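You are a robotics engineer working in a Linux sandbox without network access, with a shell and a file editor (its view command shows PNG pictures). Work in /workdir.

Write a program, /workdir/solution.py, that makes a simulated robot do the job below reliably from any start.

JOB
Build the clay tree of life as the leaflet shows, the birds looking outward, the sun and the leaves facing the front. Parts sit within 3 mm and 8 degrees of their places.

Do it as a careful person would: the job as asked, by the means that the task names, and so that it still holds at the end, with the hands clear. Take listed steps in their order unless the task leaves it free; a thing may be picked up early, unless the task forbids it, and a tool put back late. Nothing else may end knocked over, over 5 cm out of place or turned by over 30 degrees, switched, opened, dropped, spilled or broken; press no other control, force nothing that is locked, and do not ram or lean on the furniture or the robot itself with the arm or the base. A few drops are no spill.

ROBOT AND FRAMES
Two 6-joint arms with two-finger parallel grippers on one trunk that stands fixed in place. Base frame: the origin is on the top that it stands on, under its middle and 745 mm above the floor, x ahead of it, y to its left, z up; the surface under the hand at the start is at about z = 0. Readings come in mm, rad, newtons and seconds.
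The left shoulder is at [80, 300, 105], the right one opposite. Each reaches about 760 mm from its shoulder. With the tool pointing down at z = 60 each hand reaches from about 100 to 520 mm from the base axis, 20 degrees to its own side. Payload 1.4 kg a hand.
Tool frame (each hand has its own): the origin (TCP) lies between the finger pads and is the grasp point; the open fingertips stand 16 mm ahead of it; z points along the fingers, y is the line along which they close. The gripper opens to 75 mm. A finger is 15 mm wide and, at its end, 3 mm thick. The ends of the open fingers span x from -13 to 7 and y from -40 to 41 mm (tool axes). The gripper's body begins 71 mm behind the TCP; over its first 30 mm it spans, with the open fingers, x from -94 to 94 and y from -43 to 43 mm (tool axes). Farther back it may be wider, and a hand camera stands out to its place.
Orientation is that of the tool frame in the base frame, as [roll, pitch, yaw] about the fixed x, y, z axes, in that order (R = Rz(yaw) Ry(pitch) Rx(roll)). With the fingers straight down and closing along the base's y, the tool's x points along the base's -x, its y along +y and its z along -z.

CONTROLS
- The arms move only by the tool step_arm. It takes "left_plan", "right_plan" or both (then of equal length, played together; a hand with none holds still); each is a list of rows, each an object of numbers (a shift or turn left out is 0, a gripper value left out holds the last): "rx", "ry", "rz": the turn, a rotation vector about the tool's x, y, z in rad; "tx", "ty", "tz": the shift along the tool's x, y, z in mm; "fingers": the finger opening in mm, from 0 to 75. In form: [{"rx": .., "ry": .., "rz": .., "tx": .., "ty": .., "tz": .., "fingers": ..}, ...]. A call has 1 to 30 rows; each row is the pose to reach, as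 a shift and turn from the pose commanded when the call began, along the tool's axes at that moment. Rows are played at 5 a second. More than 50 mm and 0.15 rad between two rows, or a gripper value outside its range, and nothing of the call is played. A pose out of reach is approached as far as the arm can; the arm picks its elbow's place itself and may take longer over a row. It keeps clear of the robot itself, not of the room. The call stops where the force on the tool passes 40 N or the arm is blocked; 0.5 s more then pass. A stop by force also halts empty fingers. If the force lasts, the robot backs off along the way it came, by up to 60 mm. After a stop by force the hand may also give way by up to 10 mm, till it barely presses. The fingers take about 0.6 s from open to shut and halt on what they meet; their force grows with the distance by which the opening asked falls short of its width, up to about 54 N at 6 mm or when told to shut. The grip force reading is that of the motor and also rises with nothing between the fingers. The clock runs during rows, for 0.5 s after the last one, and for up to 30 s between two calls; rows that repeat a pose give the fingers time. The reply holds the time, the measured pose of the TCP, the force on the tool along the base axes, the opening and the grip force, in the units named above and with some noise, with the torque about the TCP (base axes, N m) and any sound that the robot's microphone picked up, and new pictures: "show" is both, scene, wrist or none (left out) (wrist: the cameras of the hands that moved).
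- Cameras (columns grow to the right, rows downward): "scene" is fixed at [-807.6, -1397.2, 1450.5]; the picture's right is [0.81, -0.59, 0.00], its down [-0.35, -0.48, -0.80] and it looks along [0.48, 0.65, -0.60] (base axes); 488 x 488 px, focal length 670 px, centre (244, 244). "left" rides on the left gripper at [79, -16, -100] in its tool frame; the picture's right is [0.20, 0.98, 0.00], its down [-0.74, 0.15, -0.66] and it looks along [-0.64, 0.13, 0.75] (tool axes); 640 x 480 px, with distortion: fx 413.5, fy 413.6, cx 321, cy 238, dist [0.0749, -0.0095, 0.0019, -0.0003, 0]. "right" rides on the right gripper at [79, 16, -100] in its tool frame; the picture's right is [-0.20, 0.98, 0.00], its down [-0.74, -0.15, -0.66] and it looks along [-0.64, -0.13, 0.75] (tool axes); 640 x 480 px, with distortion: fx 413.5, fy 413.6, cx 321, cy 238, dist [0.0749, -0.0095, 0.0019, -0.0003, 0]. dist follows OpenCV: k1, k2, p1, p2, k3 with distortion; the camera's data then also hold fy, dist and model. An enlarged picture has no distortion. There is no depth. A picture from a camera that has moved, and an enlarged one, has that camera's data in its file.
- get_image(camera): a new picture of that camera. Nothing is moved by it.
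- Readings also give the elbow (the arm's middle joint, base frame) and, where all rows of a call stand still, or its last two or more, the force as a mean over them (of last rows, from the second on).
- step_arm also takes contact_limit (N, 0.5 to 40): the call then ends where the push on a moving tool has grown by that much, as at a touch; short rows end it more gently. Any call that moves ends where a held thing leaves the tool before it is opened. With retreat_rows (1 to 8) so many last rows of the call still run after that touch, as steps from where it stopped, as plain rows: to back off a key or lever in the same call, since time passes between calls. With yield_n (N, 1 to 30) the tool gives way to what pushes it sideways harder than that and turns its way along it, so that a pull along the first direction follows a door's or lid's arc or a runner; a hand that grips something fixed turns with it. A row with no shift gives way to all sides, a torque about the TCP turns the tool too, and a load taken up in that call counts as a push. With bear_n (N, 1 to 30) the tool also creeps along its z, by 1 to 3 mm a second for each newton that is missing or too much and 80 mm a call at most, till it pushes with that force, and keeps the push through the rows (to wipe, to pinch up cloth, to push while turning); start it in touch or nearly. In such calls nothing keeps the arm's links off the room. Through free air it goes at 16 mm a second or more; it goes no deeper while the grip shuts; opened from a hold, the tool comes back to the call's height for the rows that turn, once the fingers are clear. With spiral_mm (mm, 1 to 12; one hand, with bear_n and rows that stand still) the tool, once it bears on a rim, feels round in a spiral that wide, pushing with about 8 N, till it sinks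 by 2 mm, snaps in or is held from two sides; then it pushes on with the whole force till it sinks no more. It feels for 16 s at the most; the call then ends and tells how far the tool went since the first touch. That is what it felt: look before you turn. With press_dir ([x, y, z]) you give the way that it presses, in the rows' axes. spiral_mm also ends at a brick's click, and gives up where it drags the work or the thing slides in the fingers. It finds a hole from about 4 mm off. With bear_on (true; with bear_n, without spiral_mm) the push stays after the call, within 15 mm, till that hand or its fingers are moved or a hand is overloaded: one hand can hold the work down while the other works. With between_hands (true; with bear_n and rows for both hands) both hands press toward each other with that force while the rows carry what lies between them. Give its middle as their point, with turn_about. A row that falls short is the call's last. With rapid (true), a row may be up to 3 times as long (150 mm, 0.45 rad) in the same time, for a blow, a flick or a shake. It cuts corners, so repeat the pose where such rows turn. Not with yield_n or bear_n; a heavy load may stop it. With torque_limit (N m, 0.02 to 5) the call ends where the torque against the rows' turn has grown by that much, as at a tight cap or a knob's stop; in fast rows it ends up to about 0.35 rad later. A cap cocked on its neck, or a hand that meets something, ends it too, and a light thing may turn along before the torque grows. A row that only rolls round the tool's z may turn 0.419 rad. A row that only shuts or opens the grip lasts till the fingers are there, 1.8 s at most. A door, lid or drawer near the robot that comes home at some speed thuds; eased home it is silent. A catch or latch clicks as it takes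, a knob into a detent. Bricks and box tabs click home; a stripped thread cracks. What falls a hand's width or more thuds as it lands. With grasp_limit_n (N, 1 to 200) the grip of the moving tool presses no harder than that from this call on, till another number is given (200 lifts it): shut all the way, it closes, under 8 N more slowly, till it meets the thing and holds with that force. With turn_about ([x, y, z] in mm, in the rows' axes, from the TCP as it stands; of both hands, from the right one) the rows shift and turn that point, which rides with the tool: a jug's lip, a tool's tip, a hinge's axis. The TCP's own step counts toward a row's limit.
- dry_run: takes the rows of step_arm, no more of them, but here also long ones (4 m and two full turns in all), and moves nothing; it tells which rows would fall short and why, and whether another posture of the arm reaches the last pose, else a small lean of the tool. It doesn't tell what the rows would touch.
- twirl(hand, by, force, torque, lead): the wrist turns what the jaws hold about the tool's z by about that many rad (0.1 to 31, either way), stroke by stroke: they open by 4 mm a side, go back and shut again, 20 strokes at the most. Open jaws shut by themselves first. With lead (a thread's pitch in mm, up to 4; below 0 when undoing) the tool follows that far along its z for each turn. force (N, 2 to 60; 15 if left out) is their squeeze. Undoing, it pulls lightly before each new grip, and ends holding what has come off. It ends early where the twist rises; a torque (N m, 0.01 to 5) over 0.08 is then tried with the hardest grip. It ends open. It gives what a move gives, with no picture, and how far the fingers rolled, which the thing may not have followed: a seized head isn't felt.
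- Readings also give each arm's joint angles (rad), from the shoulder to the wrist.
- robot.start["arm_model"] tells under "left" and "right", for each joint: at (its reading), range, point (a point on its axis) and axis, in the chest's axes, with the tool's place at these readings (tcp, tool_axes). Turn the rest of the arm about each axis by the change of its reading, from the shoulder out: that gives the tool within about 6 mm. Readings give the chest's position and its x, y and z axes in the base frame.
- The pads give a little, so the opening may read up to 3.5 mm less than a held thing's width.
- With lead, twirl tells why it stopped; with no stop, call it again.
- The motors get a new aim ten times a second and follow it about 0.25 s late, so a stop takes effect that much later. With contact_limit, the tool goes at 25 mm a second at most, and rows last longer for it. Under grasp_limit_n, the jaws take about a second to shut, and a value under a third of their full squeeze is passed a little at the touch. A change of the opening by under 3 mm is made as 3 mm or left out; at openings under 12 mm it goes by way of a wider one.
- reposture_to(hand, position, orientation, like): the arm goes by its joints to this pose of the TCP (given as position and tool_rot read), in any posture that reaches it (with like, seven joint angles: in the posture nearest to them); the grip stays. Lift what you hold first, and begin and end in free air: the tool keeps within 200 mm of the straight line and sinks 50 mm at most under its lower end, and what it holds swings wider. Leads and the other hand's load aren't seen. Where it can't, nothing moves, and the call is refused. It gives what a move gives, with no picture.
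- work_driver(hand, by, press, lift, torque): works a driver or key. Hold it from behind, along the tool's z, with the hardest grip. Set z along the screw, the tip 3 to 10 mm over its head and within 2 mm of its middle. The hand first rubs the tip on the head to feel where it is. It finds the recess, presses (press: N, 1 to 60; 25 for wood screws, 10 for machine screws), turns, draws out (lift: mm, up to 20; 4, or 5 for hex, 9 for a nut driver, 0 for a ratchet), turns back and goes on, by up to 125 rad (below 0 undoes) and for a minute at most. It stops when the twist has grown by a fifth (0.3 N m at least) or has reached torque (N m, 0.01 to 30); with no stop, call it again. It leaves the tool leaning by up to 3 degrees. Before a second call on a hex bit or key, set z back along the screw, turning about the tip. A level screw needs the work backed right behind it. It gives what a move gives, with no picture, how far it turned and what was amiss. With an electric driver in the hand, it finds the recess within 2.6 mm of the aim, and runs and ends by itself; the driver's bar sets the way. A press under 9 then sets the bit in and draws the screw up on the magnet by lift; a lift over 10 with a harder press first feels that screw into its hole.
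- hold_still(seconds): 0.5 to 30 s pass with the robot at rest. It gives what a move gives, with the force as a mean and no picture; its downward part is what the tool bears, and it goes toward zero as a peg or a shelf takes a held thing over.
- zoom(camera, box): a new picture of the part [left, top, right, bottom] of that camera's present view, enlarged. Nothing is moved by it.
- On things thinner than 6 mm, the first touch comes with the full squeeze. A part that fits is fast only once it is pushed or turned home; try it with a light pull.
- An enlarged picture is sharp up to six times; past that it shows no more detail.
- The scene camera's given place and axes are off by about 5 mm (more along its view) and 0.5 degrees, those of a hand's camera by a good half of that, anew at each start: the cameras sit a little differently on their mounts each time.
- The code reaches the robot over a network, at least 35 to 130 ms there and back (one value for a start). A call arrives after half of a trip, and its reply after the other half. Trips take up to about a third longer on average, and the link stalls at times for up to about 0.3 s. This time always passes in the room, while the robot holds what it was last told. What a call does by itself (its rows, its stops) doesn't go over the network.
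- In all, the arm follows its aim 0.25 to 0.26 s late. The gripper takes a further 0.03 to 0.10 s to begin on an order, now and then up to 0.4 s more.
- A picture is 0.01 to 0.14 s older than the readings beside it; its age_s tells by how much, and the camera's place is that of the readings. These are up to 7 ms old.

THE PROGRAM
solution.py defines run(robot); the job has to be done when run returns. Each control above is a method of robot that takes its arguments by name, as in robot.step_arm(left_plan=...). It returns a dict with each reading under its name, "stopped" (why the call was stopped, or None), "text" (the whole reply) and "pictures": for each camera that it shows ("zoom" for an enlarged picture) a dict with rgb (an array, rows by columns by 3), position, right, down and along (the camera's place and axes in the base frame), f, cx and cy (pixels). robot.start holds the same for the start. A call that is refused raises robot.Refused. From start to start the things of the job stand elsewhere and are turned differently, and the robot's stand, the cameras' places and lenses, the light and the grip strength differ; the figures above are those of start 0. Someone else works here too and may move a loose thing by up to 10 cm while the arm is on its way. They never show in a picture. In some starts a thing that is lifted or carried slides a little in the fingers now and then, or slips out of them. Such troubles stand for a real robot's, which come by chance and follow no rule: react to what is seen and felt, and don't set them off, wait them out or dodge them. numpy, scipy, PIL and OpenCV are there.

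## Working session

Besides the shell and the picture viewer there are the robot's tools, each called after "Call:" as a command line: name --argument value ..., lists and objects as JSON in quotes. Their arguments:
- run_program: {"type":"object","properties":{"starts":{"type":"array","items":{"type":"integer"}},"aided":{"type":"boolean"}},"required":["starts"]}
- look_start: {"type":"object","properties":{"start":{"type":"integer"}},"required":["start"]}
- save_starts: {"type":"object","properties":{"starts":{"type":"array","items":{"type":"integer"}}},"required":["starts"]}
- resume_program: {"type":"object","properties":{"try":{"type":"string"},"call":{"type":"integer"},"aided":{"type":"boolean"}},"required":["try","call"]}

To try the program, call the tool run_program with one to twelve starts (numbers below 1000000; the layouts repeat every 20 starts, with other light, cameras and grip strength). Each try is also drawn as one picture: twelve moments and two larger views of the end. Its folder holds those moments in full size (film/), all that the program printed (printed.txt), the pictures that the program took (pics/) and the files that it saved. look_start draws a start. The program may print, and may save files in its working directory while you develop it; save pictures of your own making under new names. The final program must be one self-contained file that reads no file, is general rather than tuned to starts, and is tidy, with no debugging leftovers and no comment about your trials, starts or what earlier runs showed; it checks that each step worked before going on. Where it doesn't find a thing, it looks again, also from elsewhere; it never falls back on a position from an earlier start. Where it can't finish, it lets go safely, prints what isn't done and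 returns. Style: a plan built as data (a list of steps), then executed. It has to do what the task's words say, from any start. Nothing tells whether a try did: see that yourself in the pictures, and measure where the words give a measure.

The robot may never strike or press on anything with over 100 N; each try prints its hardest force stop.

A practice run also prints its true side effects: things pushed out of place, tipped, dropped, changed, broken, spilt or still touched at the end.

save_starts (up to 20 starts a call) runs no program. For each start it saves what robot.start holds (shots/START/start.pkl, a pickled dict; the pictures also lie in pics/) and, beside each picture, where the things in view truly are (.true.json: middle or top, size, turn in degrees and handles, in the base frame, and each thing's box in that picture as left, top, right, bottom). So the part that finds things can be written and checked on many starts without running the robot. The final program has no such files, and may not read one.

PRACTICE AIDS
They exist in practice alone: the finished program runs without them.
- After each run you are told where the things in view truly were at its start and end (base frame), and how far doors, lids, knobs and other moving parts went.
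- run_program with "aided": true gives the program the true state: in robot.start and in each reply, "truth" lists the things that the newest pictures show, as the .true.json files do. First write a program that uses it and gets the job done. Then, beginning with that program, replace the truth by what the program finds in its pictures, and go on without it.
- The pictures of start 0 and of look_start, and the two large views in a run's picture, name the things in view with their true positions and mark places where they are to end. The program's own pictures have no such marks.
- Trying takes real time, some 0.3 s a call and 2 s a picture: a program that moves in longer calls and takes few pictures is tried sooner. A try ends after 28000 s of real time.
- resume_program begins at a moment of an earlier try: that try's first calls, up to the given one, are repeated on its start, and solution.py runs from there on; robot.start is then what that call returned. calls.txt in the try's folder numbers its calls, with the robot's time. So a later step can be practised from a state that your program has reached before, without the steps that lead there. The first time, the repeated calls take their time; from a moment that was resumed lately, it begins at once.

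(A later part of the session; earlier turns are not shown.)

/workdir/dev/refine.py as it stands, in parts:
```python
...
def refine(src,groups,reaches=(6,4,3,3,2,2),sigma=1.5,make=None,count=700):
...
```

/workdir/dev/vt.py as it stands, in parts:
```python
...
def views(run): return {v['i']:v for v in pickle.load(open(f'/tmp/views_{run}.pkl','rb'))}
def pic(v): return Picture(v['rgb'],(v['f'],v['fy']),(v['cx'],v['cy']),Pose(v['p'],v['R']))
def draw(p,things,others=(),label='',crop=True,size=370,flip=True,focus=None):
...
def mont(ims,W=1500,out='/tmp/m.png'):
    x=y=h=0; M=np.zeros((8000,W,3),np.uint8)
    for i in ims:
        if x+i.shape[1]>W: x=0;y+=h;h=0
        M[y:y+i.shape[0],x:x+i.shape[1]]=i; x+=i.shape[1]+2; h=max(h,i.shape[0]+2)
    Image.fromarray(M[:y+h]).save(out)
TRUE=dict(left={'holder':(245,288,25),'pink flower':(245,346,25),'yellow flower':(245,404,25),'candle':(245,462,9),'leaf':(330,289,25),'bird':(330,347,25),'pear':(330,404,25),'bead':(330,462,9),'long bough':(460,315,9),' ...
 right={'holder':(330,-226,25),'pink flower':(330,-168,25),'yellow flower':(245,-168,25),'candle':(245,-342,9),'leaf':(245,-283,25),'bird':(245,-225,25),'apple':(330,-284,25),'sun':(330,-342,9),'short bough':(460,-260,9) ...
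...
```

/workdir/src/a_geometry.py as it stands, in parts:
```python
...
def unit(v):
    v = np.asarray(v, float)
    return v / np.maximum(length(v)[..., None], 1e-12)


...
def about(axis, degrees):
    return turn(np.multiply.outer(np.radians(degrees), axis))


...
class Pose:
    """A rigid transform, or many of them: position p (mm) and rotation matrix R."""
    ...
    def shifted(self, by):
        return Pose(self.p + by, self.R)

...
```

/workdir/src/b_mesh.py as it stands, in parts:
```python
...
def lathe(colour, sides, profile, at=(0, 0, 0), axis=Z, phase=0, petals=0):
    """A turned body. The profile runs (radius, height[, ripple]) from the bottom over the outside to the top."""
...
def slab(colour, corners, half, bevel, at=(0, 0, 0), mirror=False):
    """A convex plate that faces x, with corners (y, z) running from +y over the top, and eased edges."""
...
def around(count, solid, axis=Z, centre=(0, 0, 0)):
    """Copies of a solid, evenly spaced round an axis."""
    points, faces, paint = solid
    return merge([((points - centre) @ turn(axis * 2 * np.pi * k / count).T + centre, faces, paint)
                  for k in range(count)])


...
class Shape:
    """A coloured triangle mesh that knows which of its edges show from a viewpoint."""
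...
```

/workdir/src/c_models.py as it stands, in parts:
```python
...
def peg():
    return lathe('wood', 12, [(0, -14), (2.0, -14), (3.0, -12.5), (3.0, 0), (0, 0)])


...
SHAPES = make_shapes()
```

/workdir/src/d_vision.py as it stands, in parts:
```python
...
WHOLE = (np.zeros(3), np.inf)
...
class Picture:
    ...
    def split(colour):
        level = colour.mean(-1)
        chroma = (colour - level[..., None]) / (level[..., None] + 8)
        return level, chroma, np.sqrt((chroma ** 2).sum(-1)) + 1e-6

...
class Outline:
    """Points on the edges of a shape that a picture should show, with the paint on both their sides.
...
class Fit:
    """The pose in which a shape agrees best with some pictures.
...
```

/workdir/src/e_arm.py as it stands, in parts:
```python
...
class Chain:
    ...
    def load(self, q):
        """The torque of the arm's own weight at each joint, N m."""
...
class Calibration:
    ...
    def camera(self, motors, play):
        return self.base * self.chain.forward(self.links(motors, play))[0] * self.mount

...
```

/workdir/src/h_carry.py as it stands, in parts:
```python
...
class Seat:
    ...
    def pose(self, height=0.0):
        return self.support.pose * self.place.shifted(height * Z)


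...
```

```bash
cd /workdir; grep -v found runs/012_start0/log.txt | cut -c1-170 | sed -n 1,140p; head -5 runs/012_start0/calls.txt; sed -n 55,60p runs/012_start0/calls.txt | cut -c1-200; ls /tmp/*.pkl
```

```text
[57] area [[228.8 -394.6]
 [494.6 582.7]]
[57] STATE 0 call 57 real 193
[57] STEP pear
[57] TAKE pear [330.9 405.2 15.6] left yaw 90 -> 75 pitch 0 cost 4.79
[59]  fit#72 pear 0.55 d [3.5 0.9 0.1] [-0.7 0.1 0.6]
[60]   inch left off [-1.2 -0.5 0.1] deg 0.25 F [0.3 -0.9 -0.1]
[61]   inch left off [-0.7 -0.2 -0.8] deg 0.46 F [0.6 0.3 -0.3]
[62]   fingers 0 gap 23.10 force 16.50
[63]   inch left off [-0.6 0.6 -0.8] deg 0.23 F [-0.1 0.3 -0.1]
[64]  fit#74 pear 0.56 d [0.4 -0.8 1.2] [0.7 -0.2 0. ]
[67]  watcher at [-260.  -43.3 101.4] own [-4.7 -78.2 147.6]
[68]  fit#76 trunk 0.71 d [4.1 -2.5 3.5] [-0.1 0.1 -0.1]
[69]  fit#78 trunk 0.53 d [2.6 -3.4 0.4] [-0.2 0. -0.2]
[69]  fit#79 pear 0.48/0.66 d [0.4 -1.3 2.1] [-0.2 -0.8 -0.8]
[69]  SIGHT xy [-4.5 2.1] over 12.97 lean [-1.2 -0.7] yaw -15.91 offset [-4.1 2.5 -3.5] gap 23.10
[70]   inch left off [-1.5 0.4 -1.4] deg 0.34 F [-1.9 0.6 -0.7]
[71]   inch left off [-0.8 0.5 -1.5] deg 0.22 F [-0.4 0.6 -0.7]
[72]   inch left off [0.3 -0.1 0.2] deg 0.07 F [-0.5 -0.8 -0.3]
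[73]  fit#81 trunk 0.69 d [3.9 -2.4 2.6] [-0.2 0.4 -0.1]
[74]  fit#83 trunk 0.52 d [2.5 -3.2 0.4] [-0.2 0. -0.2]
[74]  fit#84 pear 0.48/0.64 d [-0.  0.4 -0.6] [-0.  0. -0.6]
[74]  SIGHT xy [0.2 1.1] over 4.65 lean [-0.1 -0.1] yaw -16.63 offset [-3.9 2.4 -2.6] gap 23.10
[75]   inch left off [0.5 0.2 -0.1] deg 0.14 F [0.8 -0.6 0.3]
[76]  fit#86 trunk 0.70 d [4. -1.9 2.8] [-0.2 0.4 -0.1]
[77]  fit#88 trunk 0.52 d [2.5 -3.2 0.3] [-0.2 0. -0.2]
[77]  fit#89 pear 0.49/0.64 d [-0. -0. 0.] [0.1 -0.  0.2]
[77]  SIGHT xy [-0.1 0.8] over 3.92 lean [-0.1 -0.2] yaw -16.46 offset [-4.  1.9 -2.8] gap 22.90
[78]   inch left off [1. -0.2 0.6] deg 0.13 F [-0.2 -0.3 -0.2]
[79]   inch left off [-0.3 -0.3 -0.5] deg 0.27 F [-1.4 0. -0.2]
[80]  fit#91 trunk 0.67 d [4.3 -1.9 2.3] [-0.2 0.4 -0.1]
[81]  fit#93 trunk 0.52 d [2.6 -3.1 0.4] [-0.2 0. -0.1]
[81]  fit#94 pear 0.49/0.64 d [0.1 0. -0.1] [-0.  0.1 -0.7]
[81]  SIGHT xy [-0.6 0.5] over 3.74 lean [0.2 -0.1] yaw -17.20 offset [-4.3 1.9 -2.3] gap 22.90
[82]   inch left off [-0.1 -0. -0.1] deg 0.05 F [0.7 -1. -0.2]
[83]  fit#96 trunk 0.66 d [3.9 -2.  3.1] [-0.2 0.4 -0.1]
[84]  fit#98 trunk 0.53 d [0.7 -3.5 1.4] [-0.2 0. -0.2]
[84]  fit#99 pear 0.49/0.56 d [-0.1 0.1 -0.1] [-0.  0.1 0.1]
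[84]  SIGHT xy [-0.3 1.1] over 3.06 lean [-0. -0.1] yaw -17.17 offset [-3.9 2. -3.1] gap 22.90
[85]   inch left off [0.1 0.6 -0.9] deg 0.10 F [1.1 0.2 -0.5]
[86]   inch left off [0.4 0.2 -0.3] deg 0.18 F [0.8 0.3 -0.3]
[87]  fit#101 trunk 0.69 d [4. -2.3 2.4] [-0.3 0.4 -0.2]
[88]  fit#103 trunk 0.52 d [2.5 -3.  0.4] [-0.2 -0. -0.2]
[88]  fit#104 pear 0.49/0.62 d [-0. -0.1 0.2] [0.1 0. -0. ]
[88]  SIGHT xy [-0.  1.1] over 4.39 lean [-0.1 -0.3] yaw -17.16 offset [-4.  2.3 -2.4] gap 22.90
[89]   inch left off [0.1 -0.2 0.7] deg 0.21 F [0.9 -0.2 -0.7]
[90]   inch left off [-0.2 -0.3 0. ] deg 0.21 F [0.4 -0.6 -0.1]
[91]  fit#106 trunk 0.65 d [3.6 -2.3 2.5] [-0.2 0.3 -0.2]
[92]  fit#108 trunk 0.55 d [-0. -3.7 1.6] [-0.2 0. -0.2]
[92]  fit#109 pear 0.56/0.55 d [-0.2 0.4 -1. ] [-0.1 0.5 1.7]
[92]  SIGHT xy [-0.7 0.8] over 2.94 lean [0.5 0. ] yaw -15.72 offset [-3.6 2.3 -2.5] gap 22.90
[93]   inch left off [0.5 -0.1 0.7] deg 0.19 F [1.1 0.3 -0.6]
[94]  fit#111 trunk 0.61 d [3.1 -4.2 -2.6] [-0. -0. -0.1]
[95]  fit#113 trunk 0.52 d [-0.8 -3.8 2. ] [-0.2 0. -0.2]
[95]  fit#114 pear 0.28/0.21 d [-0.  0.6 -2.8] [1.2 0.1 -0.4]
[95]  SIGHT xy [0.6 3.2] over -3.38 lean [-0. -1.2] yaw -16.13 offset [-3.1 4.2 2.6] gap 22.90
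[96]   inch left off [-0.6 -0.1 -0.8] deg 0.24 F [-1.2 -0.1 0. ]
[97]  fit#116 trunk 0.67 d [3.6 -2.6 3.1] [-0.3 0.4 -0.2]
[98]  fit#118 trunk 0.53 d [2.2 -3.  0.4] [-0.2 -0. -0.1]
[98]  fit#119 pear 0.46/0.58 d [0.3 -1.2 4.5] [-0.7 -0.8 -1.1]
[98]  SIGHT xy [-1.4 -1.8] over 10.52 lean [-0.8 0.5] yaw -17.10 offset [-3.6 2.6 -3.1] gap 22.90
[99]   inch left off [-0.2 0.  0.3] deg 0.21 F [0.7 -0.2 -0.2]
[100]  fit#121 trunk 0.64 d [3.7 -2.2 2. ] [-0.1 0.2 -0.1]
[101]  fit#123 trunk 0.53 d [2.1 -3.  0.6] [-0.2 -0. -0.2]
[101]  fit#124 pear 0.55/0.66 d [-0.2 0.6 -1.4] [-0.4 0.6 0.7]
[101]  SIGHT xy [-1.  0.8] over 3.75 lean [0.6 0.4] yaw -16.29 offset [-3.7 2.2 -2. ] gap 22.90
[102]   inch left off [0.4 1.2 -0.5] deg 0.29 F [0.1 0.4 -0.2]
[103]   inch left off [-0.3 0.1 -1. ] deg 0.06 F [0.4 0.1 -1.1]
[104]   inch left off [-0.  0.1 -0.5] deg 0.13 F [-0.1 0.4 -1. ]
[105]  fit#126 trunk 0.65 d [3.6 -2.6 2. ] [-0.2 0.3 -0.1]
[106]  fit#128 trunk 0.52 d [2.1 -3.1 0.6] [-0.2 0. -0.1]
[106]  fit#129 pear 0.53/0.64 d [0.1 -0.1 0.3] [0.2 -0.1 -0.1]
[106]  SIGHT xy [-0.3 1.2] over 3.72 lean [-0.2 -0.4] yaw -16.53 offset [-3.6 2.6 -2. ] gap 22.90
[107]   inch left off [-0.4 -0.2 0.2] deg 0.16 F [0.8 0.1 -0.9]
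[108]  fit#131 trunk 0.67 d [3.5 -2.8 3.3] [-0.1 0.2 -0.2]
[109]  fit#133 trunk 0.53 d [2.1 -3.1 0.6] [-0.2 0. -0.1]
[109]  fit#134 pear 0.46/0.57 d [0. -0.5 1.1] [0.2 -0.2 -1.1]
[109]  SIGHT xy [-0.9 0.3] over 3.86 lean [-0.2 -0.4] yaw -17.81 offset [-3.5 2.8 -3.3] gap 22.90
[110]   inch left off [-0.8 0. -0.3] deg 0.09 F [0.2 -0.3 -0.5]
[111]   inch left off [-0.5 -0.4 0.3] deg 0.19 F [-0.2 -0.3 -0.5]
[112]  fit#136 trunk 0.66 d [3.6 -2.3 2.5] [-0.2 0.3 -0.2]
[113]  fit#138 trunk 0.52 d [2.1 -3.  0.6] [-0.2 -0. -0.1]
[113]  fit#139 pear 0.50/0.66 d [0.  0.3 -0.7] [-0.2 0. -1.2]
[113]  SIGHT xy [-1.  0.2] over 4.45 lean [-0.  0.1] yaw -19.30 offset [-3.6 2.3 -2.5] gap 22.90
[114]   inch left off [0.7 -0.7 0.6] deg 0.27 F [0.8 -0.6 0. ]
[115]   inch left off [0. -0.3 0. ] deg 0.07 F [-0.4 -1. -0.7]
[116]  fit#141 trunk 0.68 d [3.6 -2.8 2.8] [-0.3 0.4 -0.2]
[117]  fit#143 trunk 0.53 d [2. -3.  0.6] [-0.2 0. -0.1]
[117]  fit#144 pear 0.50/0.67 d [-0. -0.  0.1] [0.1 0.1 -0.9]
[117]  SIGHT xy [-0.6 0.9] over 3.54 lean [-0. -0.1] yaw -20.19 offset [-3.6 2.8 -2.8] gap 22.90
[118]   inch left off [-0.1 0.2 -0.5] deg 0.21 F [-0.7 -1.5 -1.1]
[119]  fit#146 trunk 0.64 d [3.9 -2.1 2.5] [-0.2 0.3 -0.1]
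[120]  fit#148 trunk 0.53 d [1.9 -3.  0.6] [-0.2 0. -0.1]
[120]  fit#149 pear 0.50/0.67 d [0.  0. -0.1] [-0.2 -0. -0.4]
[120]  SIGHT xy [-0.7 0.4] over 3.52 lean [0. -0.1] yaw -20.68 offset [-3.9 2.1 -2.5] gap 22.90
[121]   inch left off [0.9 -0.2 0.3] deg 0.39 F [1.3 0.2 -0.6]
[122]  fit#151 trunk 0.61 d [3.2 -3.7 -4.1] [-0.  0. -0.1]
[123]  fit#153 trunk 0.52 d [2.2 -2.9 0.4] [-0.2 -0. -0.1]
[123]  fit#154 pear 0.41/0.29 d [-0.3 -0.7 -1.8] [-4.1 0.7 -1.5]
[123]  SIGHT xy [1. 1.5] over -1.33 lean [0.5 4.1] yaw -22.12 offset [-3.2 3.7 4.1] gap 22.90
[124]   inch left off [1.1 -0.1 0.6] deg 0.37 F [-0.8 -0.4 -0.2]
[125]  fit#156 trunk 0.67 d [3.4 -2.6 2.4] [-0.1 0.2 -0.2]
[126]  fit#158 trunk 0.53 d [2.4 -2.9 0.4] [-0.1 -0. -0.1]
[126]  fit#159 pear 0.54/0.68 d [0.3 0.6 1.9] [4.3 -0.8 0.3]
[126]  SIGHT xy [0.9 0. ] over 8.41 lean [-1. -4.2] yaw -21.92 offset [-3.4 2.6 -2.4] gap 22.90
[127]   inch left off [0.5 -0.1 0.5] deg 0.20 F [1.5 1.6 -1.1]
[128]  fit#161 trunk 0.65 d [3.2 -3.1 2.4] [-0.1 0.1 -0.2]
[129]  fit#163 trunk 0.52 d [2.2 -3.  0.5] [-0.2 -0. -0.1]
[129]  fit#164 pear 0.54/0.67 d [0. -0.1 -0.1] [-0. -0.4 -1.1]
[129]  SIGHT xy [0.6 1.3] over 4.43 lean [-0.6 -0.2] yaw -23.07 offset [-3.2 3.1 -2.4] gap 22.90
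[130]   inch left off [0.4 -0.1 0. ] deg 0.15 F [1.1 -0.7 0.5]
[131]  fit#166 trunk 0.69 d [3.7 -2.7 2.3] [-0.2 0.4 -0.2]
[132]  fit#168 trunk 0.52 d [1.9 -2.9 0.5] [-0.2 -0. -0.1]
[132]  fit#169 pear 0.51/0.67 d [0.  0.1 -0.1] [0.3 -0.2 -1. ]
[132]  SIGHT xy [-0.3 0.6] over 3.54 lean [-0.4 -0.3] yaw -24.15 offset [-3.7 2.7 -2.3] gap 22.90
[133]   inch left off [0.1 -0.2 -0.1] deg 0.03 F [0.4 -0.9 -0.1]
[134]  fit#171 trunk 0.67 d [4.1 -3.  3.9] [-0.  0.1 -0. ]
[135]  fit#173 trunk 0.53 d [2.1 -2.9 0.5] [-0.1 -0. -0.1]
[135]  fit#174 pear 0.45/0.52 d [-0.3 -0.7 1.4] [0.1 0.7 -1.1]
[135]  SIGHT xy [-1.1 0.1] over 3.32 lean [0.6 -0.2] yaw -25.34 offset [-4.1 3. -3.9] gap 22.90
[136]   inch left off [-0.6 0.2 0. ] deg 0.23 F [0.7 0.5 0.3]
[137]  fit#176 trunk 0.67 d [3.8 -2.7 2.5] [-0.1 0.2 -0.1]
[138]  fit#178 trunk 0.53 d [1.9 -2.9 0.6] [-0.2 -0. -0.1]
[138]  fit#179 pear 0.57/0.65 d [0.2 0.5 -1.3] [-0.1 -0.3 -0.2]
[138]  SIGHT xy [-0.3 1.3] over 3.96 lean [-0.2 -0.1] yaw -25.62 offset [-3.8 2.7 -2.5] gap 22.90
[139]   inch left off [-0.4 0.5 -0.5] deg 0.13 F [0.5 0.2 -0.8]
[140]   inch left off [0.9 -0.4 0.7] deg 0.20 F [1.3 -0.3 -0.5]
[141]   inch left off [0.6 0.6 -0.1] deg 0.05 F [1. -0.3 -0.7]
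[142]   inch left off [-0.5 0.1 0.1] deg 0.16 F [-0.1 0.4 -1.5]
[143]  fit#181 trunk 0.64 d [3.7 -2.1 2.5] [-0.1 0.2 -0.1]
[144]  fit#183 trunk 0.53 d [2. -2.7 0.3] [-0.2 -0. -0.1]
[144]  fit#184 pear 0.53/0.67 d [0. -0.  0.1] [-0.2 0.2 0.2]
[144]  SIGHT xy [-1.  0.4] over 4.20 lean [0.2 0.1] yaw -25.60 offset [-3.7 2.1 -2.5] gap 22.90
[145]   inch left off [0.6 0.5 1.2] deg 0.10 F [2.5 -0.4 1. ]
[146]   inch left off [-1.1 0.9 -0.7] deg 0.18 F [0.6 0.6 -1.2]
[147]   inch left off [-0.3 -0.1 -0.1] deg 0.12 F [0.8 0. -0.2]
[148]  fit#186 trunk 0.66 d [3.8 -2.9 2.7] [-0.1 0.1 -0.1]
[149]  fit#188 trunk 0.53 d [1.9 -2.6 0.3] [-0.2 -0. -0.1]
[149]  fit#189 pear 0.54/0.63 d [-0.1 -0.1 0.2] [-0.  0.1 -0.2]
[149]  SIGHT xy [-0.7 1.1] over 3.67 lean [0.1 -0.2] yaw -25.85 offset [-3.8 2.9 -2.7] gap 22.90
1 0.8 s reposture_to
2 1.6 s reposture_to
3 5.1 s step_arm
4 8.9 s step_arm
5 15.6 s step_arm
55 136.4 s step_arm
56 136.5 s get_image
57 143.3 s step_arm
58 168.3 s step_arm
59 168.3 s zoom
60 173.2 s step_arm
/tmp/006_start0.pkl
/tmp/006_start1.pkl
/tmp/006_start2.pkl
/tmp/views_007_start17.pkl
```

```bash
cd /workdir/dev; python3 -c "
from vt import *
V=views('007_start17')
for i,v in V.items(): print(i,v.get('tag'),v.get('side'),np.round(v['p']),round(v['f']),[k for k in v if k not in('i','tag','side','p','R','rgb','f','fy','cx','cy')] if i<3 else '')
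"; cat poses.py | head -50
```

```text
11 None None [192. 268. 252.] 1782 
14 None None [ 87. 177. 191.] 2028 
17 None None [149. 431. 171.] 1785 
20 None None [183. 325. 256.] 1794 
23 None None [ 86. 407. 182.] 1795 
26 None None [235. 172. 174.] 1795 
29 None None [184. 378. 255.] 1782 
32 None None [ 42. 424. 179.] 2024 
35 None None [172. 194. 159.] 2011 
38 None None [194. 437. 242.] 1018 
41 None None [ 32. 425. 174.] 1323 
44 None None [223. 235. 168.] 1316 
47 None None [276. 268. 235.] 1553 
50 None None [124. 374. 167.] 2027 
53 None None [215. 475. 163.] 2013 
56 None None [276. 331. 237.] 1562 
59 None None [127. 429. 167.] 2010 
62 None None [171. 493. 162.] 2028 
65 None None [269. 431. 256.] 1782 
68 None None [112. 428. 162.] 2012 
71 None None [255. 193. 157.] 2011 
74 None None [266. 458. 251.] 1794 
77 None None [ 86. 423. 168.] 2250 
80 None None [312. 210. 163.] 2251 
83 None None [210. 285. 161.] 2266 
86 None None [331. 524. 159.] 2253 
89 None None [239. 411. 165.] 1322 
92 None None [440. 216. 166.] 1323 
95 None None [212. 341. 169.] 1468 
98 None None [279. 540. 165.] 1472 
102 None None [ 86.  85. 179.] 940 
106 None None [258. 344. 182.] 937 
110 None None [109.  83. 266.] 1323 
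114 None None [269. 296. 258.] 1168 
118 None None [ 274. -321.  237.] 1019 
121 None None [ 134. -369.  156.] 1173 
124 None None [ 232. -505.  152.] 1173 
127 None None [ 290. -226.  254.] 1794 
130 None None [ 146. -156.  158.] 2026 
133 None None [ 217. -470.  154.] 2024 
136 None None [ 186. -213.  233.] 1553 
139 None None [  50. -153.  183.] 2028 
142 None None [ 191. -402.  163.] 1783 
145 None None [ 185. -268.  233.] 1554 
148 None None [  91. -177.  167.] 1794 
151 None None [  70. -286.  208.] 1794 
154 None None [  70. -288.  208.] 2282 
157 None None [  70. -288.  208.] 2282 
# camera poses (grid world) for the close-up pictures of a run -> /tmp/views_RUN.pkl
from grid import *
import sys
np.set_printoptions(precision=2,suppress=True,linewidth=190)
run=sys.argv[1]; last=int(sys.argv[2]) if len(sys.argv)>2 else 10**6
L=pickle.load(open(f'../runs/{run}/log.pkl','rb'))[:last]; K={h:Kin(L[0]['arm_model'][h]) for h in('left','right')}
from kcal import grav
V=[]; OFF=eval(sys.argv[3])
for h in K:
    k=K[h]; d=[]
    for i,e in enumerate(L):
        if not(e['tag'].startswith('wide') and h in e['pictures']): continue
        c=e['pictures'][h]
        try: o=fit(c,20)
        except Exception: o=None
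        p,R=pose(e,h); q=k.ik(p,R,np.array(e[h+'_joint angles'])[J])[0]
        ok=o is not None and o[2]>500 and o[3]>.45
        d.append(dict(i=i,q=q,ok=ok,o=o,g=grav(k,q),s=np.clip((e['cmd'][h]-q)/.005,-1,1),mp=R.T@(c['position']-p),mR=R.T@camR(c)))
    if not d: continue
    mp=np.mean([e['mp'] for e in d],0); mR=Rot.from_matrix([e['mR'] for e in d]).mean().as_matrix()
    def cam(x,e):
        p,R=k.fk(e['q']+(x[:6]+(x[12:18]+[0,1.2,1,10,10,0])*e['g']-np.array([3.2,1.3,.5,1.2,1.5,1.1])*e['s'])*1e-3)
        T=rotvec(x[21:24]*1e-3); O=np.array([300,300 if h=='left' else -300,100]); return O+T@(p+R@(mp+x[6:9])-O)-x[18:21],T@R@rotvec(x[9:12]*1e-3)@mR
    def res(x,wxy):
        o=[]
        for e in d:
            if not e['ok']: continue
            c,C=cam(x,e); dp=e['o'][0]-c; dp[:2]=((dp[:2]+10)%20-10)*wxy
            o+=[dp/.7,logrot(e['o'][1]@C.T)/.003]
        return np.r_[np.concatenate(o),x/np.r_[[30]*6,[3]*3,[6]*3,[1,.5,1,3,3,1],15,15,15,20,20,20]]
    x=least_squares(res,np.zeros(24),args=(0,),loss='soft_l1').x
    z=np.mean([np.exp(2j*np.pi*(cam(x,e)[0]-e['o'][0])[:2]/20) for e in d if e['ok']],0); x[18:20]+=np.angle(z)/2/np.pi*20
    x=least_squares(res,x,args=(1,),loss='soft_l1').x; print(h,x)
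    for e in d:
        c,C=cam(x,e); good=False
        if e['ok']:
            dp=e['o'][0]-c; dp[:2]=(dp[:2]+10)%20-10; dr=logrot(e['o'][1]@C.T)
            good=np.abs(dp).max()<3 and np.abs(dr).max()<.015
            if good: c=c+dp; C=e['o'][1]
        j=e['i']+1
        while j<len(L) and L[j]['tag'].startswith('zoom'):
            z=L[j]['pictures']['zoom']; V.append(dict(i=j,name=L[j]['tag'][5:],h=h,rgb=z['rgb'],f=z['f'],fy=z.get('fy',z['f']),cx=z['cx'],cy=z['cy'],p=c+OFF[h],R=C,good=good)); j+=1
    print('ungood',[v['i'] for v in V if v['h']==h and not v['good']])
pickle.dump(V,open(f'/tmp/views_{run}.pkl','wb'))
```

```bash
cd /workdir/dev; cat > r0.py <<'EOF'
from vt import *
V=views('007_start17')
def group(name,h=None):
    vs=[v for v in V.values() if v['name']==name and (h is None or v['h']==h)]
    return vs
if __name__=='__main__':
    for i,v in V.items(): print(i,v['name'],v['h'],v['good'],end=' | ')
EOF
python3 r0.py
cat > r1.py <<'EOF'
# overlay of current models on the close-ups: r1.py SIZE name...
from r0 import *
NAMES={'pink':'pink flower','yellow':'yellow flower','long':'long bough','short':'short bough'}
def start_pose(v):
    k=next(k for k in TRUE[v['h']] if k.startswith(v['name'].split()[0][:4])); return k,Pose(np.array(TRUE[v['h']][k])-9*Z)
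def P(v):
    p=pic(v); p.camera=p.camera.shifted(-9*Z); return p
if __name__=='__main__':
    ims=[]
    for a in sys.argv[2:]:
        v=V[int(a.rstrip('n'))]; k,T=start_pose(v); p=P(v)
        f=Fit([p],SHAPES[k],T,(3,3,3,.3,.3,.3),search=6)
        im=draw(p,[(SHAPES[k],f.pose)],(),f'{a} {f.score:.2f}',size=int(sys.argv[1]))
        if a.endswith('n'):
            o=Outline(p,SHAPES[k],f.pose,(),WHOLE,250); lo=np.maximum(o.uv.min(0)-20,0).astype(int); hi=np.minimum(o.uv.max(0)+20,p.size).astype(int); s=int(sys.argv[1])/max(hi-lo)
            im=np.ascontiguousarray(cv2.resize(np.clip(p.rgb,0,255).astype(np.uint8)[lo[1]:hi[1],lo[0]:hi[0]],None,fx=s,fy=s,interpolation=cv2.INTER_CUBIC)[::-1,::-1])
        ims.append(im); print(a,k,f.pose.p-T.p,round(f.score,2))
    mont(ims,1520)
EOF
python3 r1.py 480 65 68 71 145 148 151
```

```text
11 holder left True | 14 holder left True | 17 holder left True | 20 pink left True | 23 pink left True | 26 pink left True | 29 yellow left True | 32 yellow left False | 35 yellow left False | 38 candle left True | 41 candle left False | 44 candle left False | 47 leaf left True | 50 leaf left True | 53 leaf left True | 56 bird left True | 59 bird left True | 62 bird left True | 65 pear left True | 68 pear left False | 71 pear left True | 74 bead left True | 77 bead left False | 80 bead left True | 83 hubL left True | 86 hubL left True | 89 endL left True | 92 endL left True | 95 midL left True | 98 midL left False | 102 base left True | 106 base left True | 110 post left True | 114 post left True | 118 sun right True | 121 sun right False | 124 sun right False | 127 apple right True | 130 apple right False | 133 apple right False | 136 bird right True | 139 bird right True | 142 bird right False | 145 leaf right True | 148 leaf right False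 | 151 leaf right False | 154 hubS right False | 157 hubS right False | 65 pear [-1.41  0.88  2.87] 0.64
68 pear [0.18 0.16 0.95] 0.46
71 pear [-0.58  0.24  0.37] 0.34
145 leaf [-1.15 -0.26 -1.14] 0.31
148 leaf [ 0.46 -1.12 -2.24] 0.4
151 leaf [ 0.36 -1.39  0.69] 0.26
```

View /tmp/m.png

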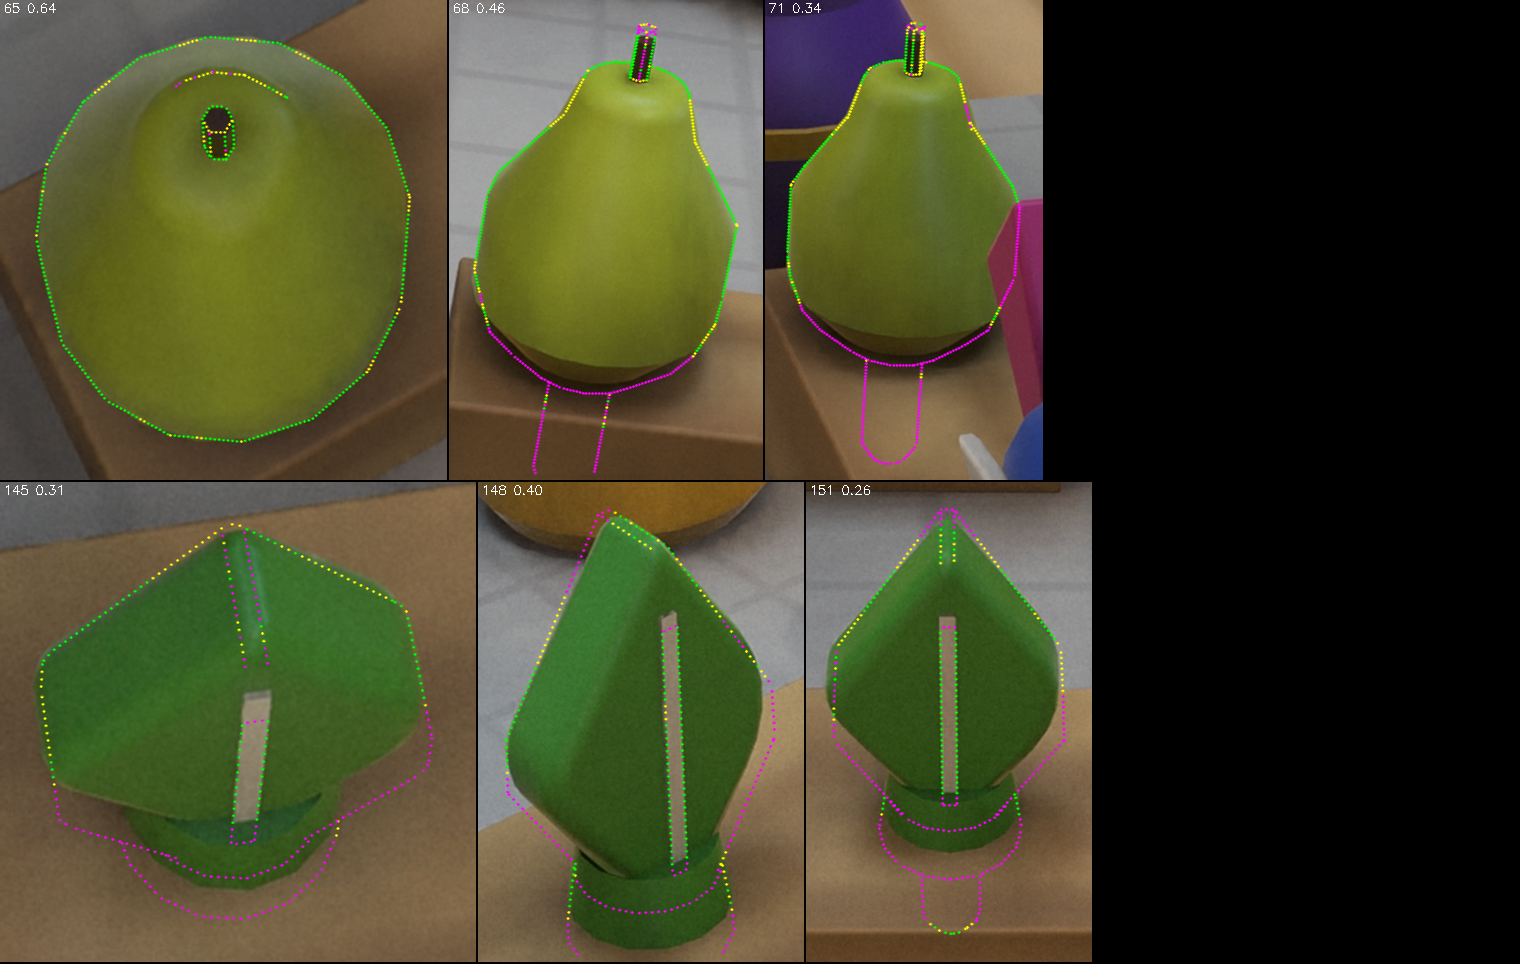

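```bash
cd /workdir; python3 -c "
import json,glob
seen={}
for f in sorted(glob.glob('shots/*/pics/*.true.json'))+sorted(glob.glob('start0/pics/*.true.json')):
    d=json.load(open(f))
    d=d if isinstance(d,list) else d.get('things',d)
    for t in d:
        k=t.get('name'),tuple(t.get('middle',t.get('top',[])))
        if k not in seen: seen[k]=t
for k,t in seen.items(): print({a:b for a,b in t.items() if a!='box'})
" | cut -c1-200 | head -40
```

```text
{'name': 'tree trunk', 'centre': [330.0, 95.0, 90.0], 'size': [130.0, 105.0, 162.0], 'yaw': -90.0, 'tilt': 0, 'foot_top_z': [9.0, 171.0]}
{'name': 'long bough', 'centre': [460.0, 315.0, 35.0], 'size': [321.0, 37.0, 52.0], 'yaw': -90.0, 'tilt': 0, 'foot_top_z': [9.0, 61.0]}
{'name': 'trunk bead', 'centre': [330.0, 462.0, 29.0], 'size': [38.0, 38.0, 40.0], 'yaw': -90.0, 'tilt': 0, 'foot_top_z': [9.0, 49.0]}
{'name': 'short bough', 'centre': [460.0, -260.0, 32.0], 'size': [213.0, 37.0, 46.0], 'yaw': -90.0, 'tilt': 0, 'foot_top_z': [9.0, 55.0]}
{'name': 'clay sun', 'centre': [330.0, -342.0, 47.0], 'size': [58.0, 37.0, 76.0], 'yaw': -90.0, 'tilt': 0, 'foot_top_z': [9.0, 85.0]}
{'name': 'clay leaf', 'centre': [330.0, 289.0, 37.0], 'size': [22.0, 14.0, 52.0], 'yaw': -90.0, 'tilt': 0, 'foot_top_z': [11.0, 63.0]}
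{'name': 'pink clay flower', 'centre': [245.0, 346.0, 33.0], 'size': [32.0, 32.0, 43.0], 'yaw': -90.0, 'tilt': 0, 'foot_top_z': [11.0, 54.0]}
{'name': 'candle holder', 'centre': [245.0, 288.0, 29.0], 'size': [34.0, 34.0, 36.0], 'yaw': -90.0, 'tilt': 0, 'foot_top_z': [11.0, 47.0]}
{'name': 'yellow clay flower', 'centre': [245.0, 404.0, 33.0], 'size': [32.0, 32.0, 43.0], 'yaw': -90.0, 'tilt': 0, 'foot_top_z': [11.0, 54.0]}
{'name': 'clay bird', 'centre': [330.0, 347.0, 37.0], 'size': [54.0, 21.0, 52.0], 'yaw': -90.0, 'tilt': 0, 'foot_top_z': [11.0, 63.0]}
{'name': 'thin candle', 'centre': [245.0, -342.0, 47.0], 'size': [14.0, 14.0, 76.0], 'yaw': -90.0, 'tilt': 0, 'foot_top_z': [9.0, 85.0]}
{'name': 'clay pear', 'centre': [330.0, 404.0, 33.0], 'size': [24.0, 24.0, 44.0], 'yaw': -90.0, 'tilt': 0, 'foot_top_z': [11.0, 55.0]}
{'name': 'clay apple', 'centre': [330.0, -284.0, 31.0], 'size': [26.0, 26.0, 39.0], 'yaw': -90.0, 'tilt': 0, 'foot_top_z': [11.0, 50.0]}
{'name': 'teal t-shirt', 'centre': [326.0, -512.0, 36.0], 'corners': [[361.0, -412.0, 6.0], [227.0, -583.0, 8.0], [276.0, -613.0, 8.0], [444.0, -465.0, 12.0]], 'top_z': 115.0, 'own_corners': [[331.0, 
```

```bash
cd /workdir/dev; python3 r1.py 370 50n 53n 47n 127n 130n 133n 20n 23n 26n 29n 32n 35n >/dev/null
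```

```text
(no output)
```

View /tmp/m.png

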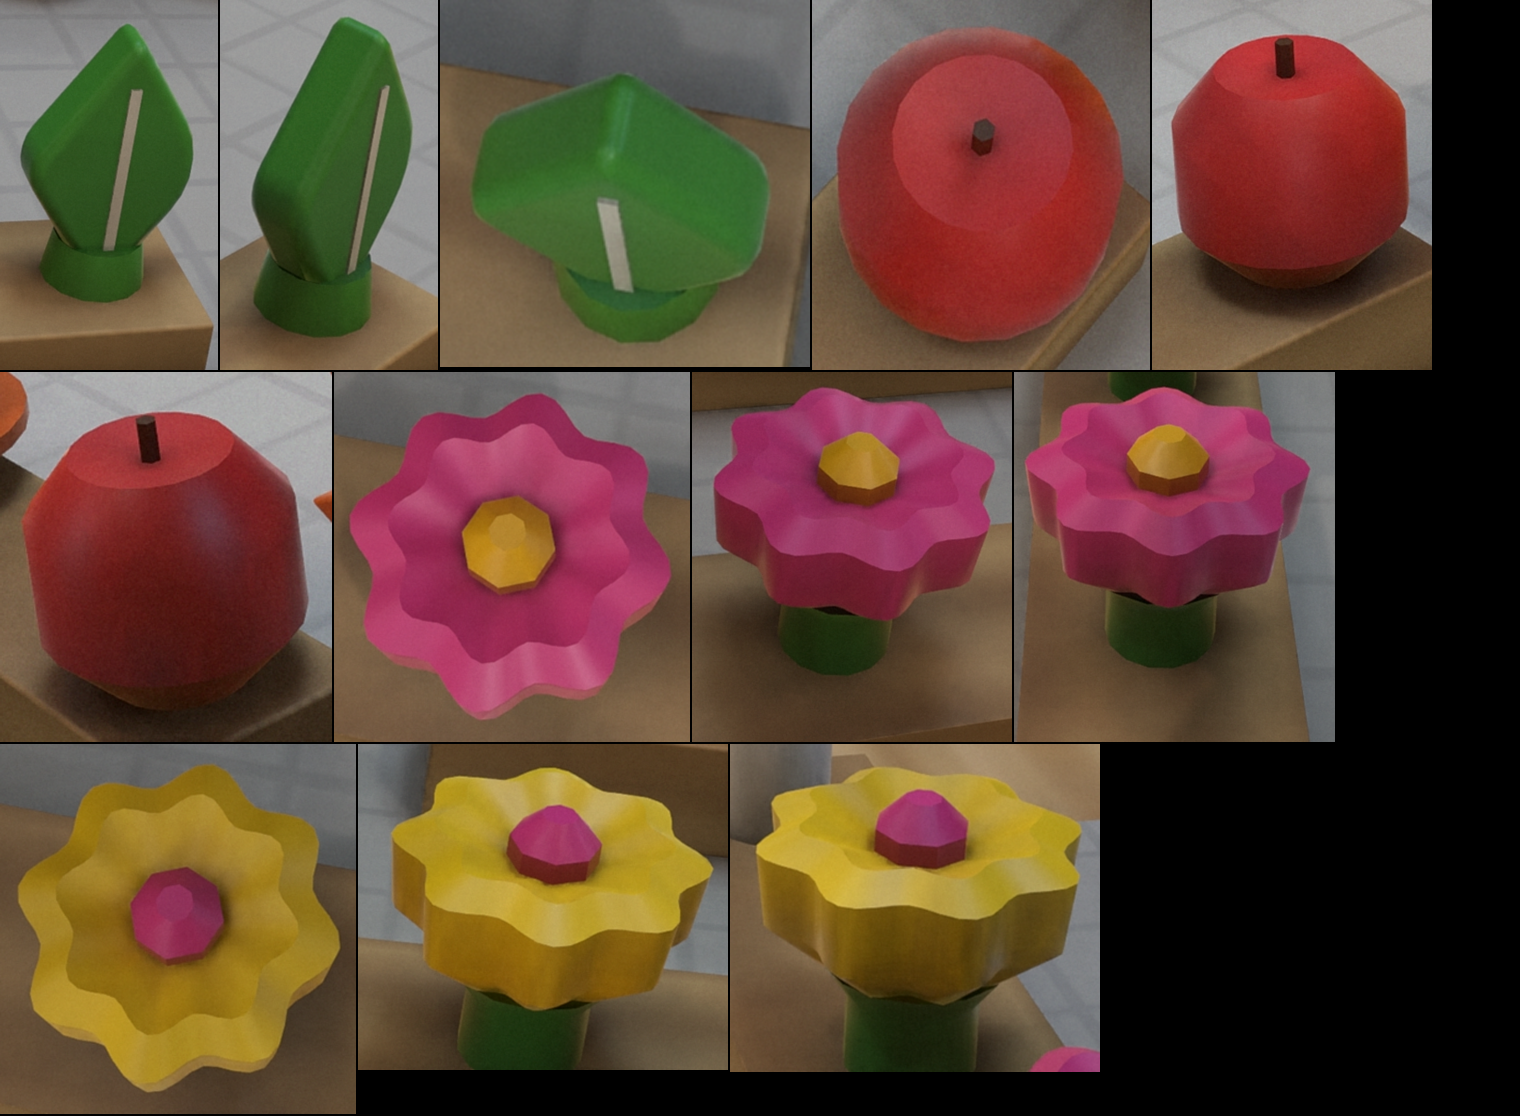

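```bash
cd /workdir/dev; cat > r2.py <<'EOF'
from r1 import *
from refine import refine
def groups_for(idx,src,env=None,yaws=(0,),focus=WHOLE,at=None):
    S=eval(src,dict(vars(sys.modules['vt']),**(env or {})))
    vs=[V[i] for i in idx]; k,T=start_pose(vs[0]) if at is None else (None,at); pics=[P(v) for v in vs]
    others=[(SHAPES['peg rack'],Pose(T.p*[1,1,0]))] if T.p[2]>10 else []
    best=None
    for y in yaws:
        T0=T*Pose(R=about(Z,y)); fs=[Fit([p],S,T0,(3,3,3,.2,.2,3 if len(yaws)>1 else .3),others,6,focus) for p in pics]
        if best is None or sum(f.score for f in fs)>best[0]: best=sum(f.score for f in fs),fs,T0
    _,fs,T0=best; T0=Pose(T0.p,about(Z,np.mean([f.pose.yaw for f in fs])))
    for p,f in zip(pics,fs):
        d=T0(focus[0])-f.pose(focus[0]); s=unit(T0(focus[0])-p.camera.p); p.camera=p.camera.shifted(d-s*(d@s))
    return dict(pictures=pics,pose=T0,spread=(1.5,1.5,.05,.2,.2,2),shift=2.0,others=others,env=env or {},focus=focus)
def go(src,G,size=370,**k):
    out=refine(src,G,**k); print(out); ims=[]
    for g in G:
        print(g['pose'].p,g['pose'].yaw,[np.round(p.camera.p-c.p,1) for p,c in zip(g['pictures'],g['cam0'])])
        for p in g['pictures']: ims.append(draw(p,[(g['shape'],g['pose'])],g['others'],size=size,focus=g['focus']))
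    return ims
EOF
cat > /tmp/a.py <<'EOF'
import sys; sys.path.insert(0,'/workdir/dev')
from r2 import *
ims=[]
src="""Shape(peg(), lathe('green', 16, [(0, 0), (7.2, 0), (6.3, 6.0), (0, 6.0)]),
  slab('green', [(3.5, 5), (10.4, 16.0), (11.0, 19.0), (10.3, 22.0), (0.9, 36.5)], 4.5, 0.8, mirror=True),
  around(2, slab('white', [(0.7, 6.1), (0.7, 30.0)], 0.1, 1/100, (-4.6, 0, 0), mirror=True)))"""
ims+=go(src,[groups_for((47,50,53),src),groups_for((145,148,151),src)],250,reaches=(12,9,6,4,3,3,2,2))
src="""Shape(peg(), lathe('red', 16, [(0, 0), (7.0, 0), (12.7, 6.0), (12.8, 18.0), (8.0, 25.0), (0, 25.0)]),
                       lathe('dark', 6, [(0, 25.0), (0.9, 25.0), (0.9, 29.0), (0, 29.0)]))"""
ims+=go(src,[groups_for((127,130,133),src)],250,reaches=(12,9,6,4,3,3,2,2))
src="""Shape(peg(), lathe('lime', 16, [(0, 0), (7.0, 0), (11.5, 5.0), (12.0, 8.0), (11.9, 16.0), (6.8, 24.0),
                                                (5.1, 29.0), (2.5, 30.0), (0, 30.0)]),
                      lathe('dark', 6, [(0, 30.0), (0.9, 30.0), (0.9, 34.0), (0, 34.0)]))"""
ims+=go(src,[groups_for((65,68,71),src)],250,reaches=(12,9,6,4,3,3,2,2))
src="""Shape(peg(), lathe('green', 16, [(0, 0), (6.8, 0), (6.7, 8.0), (9.0, 12.0), (0, 12.0)]),
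        lathe(petals, 48, [(0, 12.0), (9.1, 12.0, 0.8), (15.9, 15.0, 1.3), (16.0, 23.0, 1.4), (12.0, 26.0, 1.0),
                           (5.0, 24.0, 0.4), (0, 24.0)], petals=8),
        lathe(heart, 8, [(0, 23), (5.3, 24.0), (5.3, 26.5), (2.2, 29.5), (0, 29.5)]))"""
ims+=go(src,[groups_for((20,23,26),src,dict(petals='pink',heart='yellow'),(0,11,22,33)),groups_for((29,32,35),src,dict(petals='yellow',heart='pink'),(0,11,22,33))],250,reaches=(12,9,6,4,3,3,2,2))
mont(ims,1520)
EOF
python3 /tmp/a.py
```

```text
rms 0.74 | 7.2>6.95 6.3>6.07 6.0>5.23 3.5>4.44 10.4>11.29 16.0>15.58 11.0>11.78 19.0>18.37 10.3>10.34? 22.0>20.88? 0.9>0.78 36.5>34.83 4.5>3.69 0.8>0.90 0.7>0.77 6.1>6.08 30.0>29.40 0.1>0.02 4.6>4.41
Shape(peg(), lathe('green', 16, [(0, 0), (6.95, 0), (6.07, 5.23), (0, 5.23)]),
  slab('green', [(4.44, 5), (11.29, 15.58), (11.78, 18.37), (10.34, 20.88), (0.78, 34.83)], 3.69, 0.90, mirror=True),
  around(2, slab('white', [(0.77, 6.08), (0.77, 29.40)], 0.02, 1/100, (-4.41, 0, 0), mirror=True)))
[331.23 287.66  16.  ] 0.05679862551885485 [array([ 1.4, -1.4,  0.7]), array([-0.5, -0.5, -0.9]), array([ 0.1,  0.9, -3.5])]
[ 245.25 -282.52   16.  ] 0.11083253324972588 [array([-0.9,  0.9, -0.7]), array([-0.2,  0.9, -2.2]), array([-1.1,  0.5, -1.2])]
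rms 0.74 | 7.0>6.14? 12.7>13.00 6.0>6.73? 12.8>13.16 18.0>17.90? 8.0>8.08 25.0>23.91? 0.9>1.04 29.0>27.22?
Shape(peg(), lathe('red', 16, [(0, 0), (6.14, 0), (13.00, 6.73), (13.16, 17.90), (8.08, 23.91), (0, 23.91)]),
                       lathe('dark', 6, [(0, 23.91), (1.04, 23.91), (1.04, 27.22), (0, 27.22)]))
[ 329.95 -282.14   16.  ] 0.99095461358996 [array([-0. ,  1.8, -0.9]), array([ 0.6,  1.6, -1.8]), array([-0.9,  0.5, -0.4])]
rms 0.63 | 7.0>5.29? 11.5>12.20 5.0>6.88? 12.0>12.09 8.0>8.06? 11.9>12.13 16.0>15.65? 6.8>7.14 24.0>23.59? 5.1>5.23 29.0>28.98? 2.5>2.50? 30.0>29.92? 0.9>1.02 34.0>33.90?
Shape(peg(), lathe('lime', 16, [(0, 0), (5.29, 0), (12.20, 6.88), (12.09, 8.06), (12.13, 15.65), (7.14, 23.59),
                                                (5.23, 28.98), (2.50, 29.92), (0, 29.92)]),
                      lathe('dark', 6, [(0, 29.92), (1.02, 29.92), (1.02, 33.90), (0, 33.90)]))
[330.89 404.45  16.  ] 2.946943712949544 [array([0.7, 0.5, 0.2]), array([0.1, 0.5, 0.3]), array([ 0.6, -0.1,  0.2])]
rms 0.6 | 6.8>6.35 6.7>6.53 8.0>8.29? 9.0>8.68? 12.0>12.23? 9.1>9.46? 0.8>0.72 15.9>15.12 15.0>17.09 1.3>1.31 16.0>16.19 23.0>25.20 1.4>1.49 26.0>27.20 1.0>1.08 5.0>5.00? 24.0>26.66 0.4>0.40? 5.3>5.10 26.5>26.65 2.2>2.01 29.5>29.74
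Shape(peg(), lathe('green', 16, [(0, 0), (6.35, 0), (6.53, 8.29), (8.68, 12.23), (0, 12.23)]),
        lathe(petals, 48, [(0, 12.23), (9.46, 12.23, 0.72), (15.12, 17.09, 1.31), (16.19, 25.20, 1.49), (12.23, 27.20, 1.08),
                           (5.00, 26.66, 0.40), (0, 26.66)], petals=8),
        lathe(heart, 8, [(0, 23), (5.10, 26.66), (5.10, 26.65), (2.01, 29.74), (0, 29.74)]))
[244.53 346.32  16.  ] -0.022340704011373932 [array([0.4, 0.5, 0.3]), array([ 0.5, -0. ,  1.1]), array([-0.4,  0.7,  1.7])]
[244.81 404.56  16.01] -0.0066068215841405195 [array([0.7, 1. , 0.5]), array([0.6, 0.7, 1.7]), array([-0.3,  0.5,  1.8])]
```

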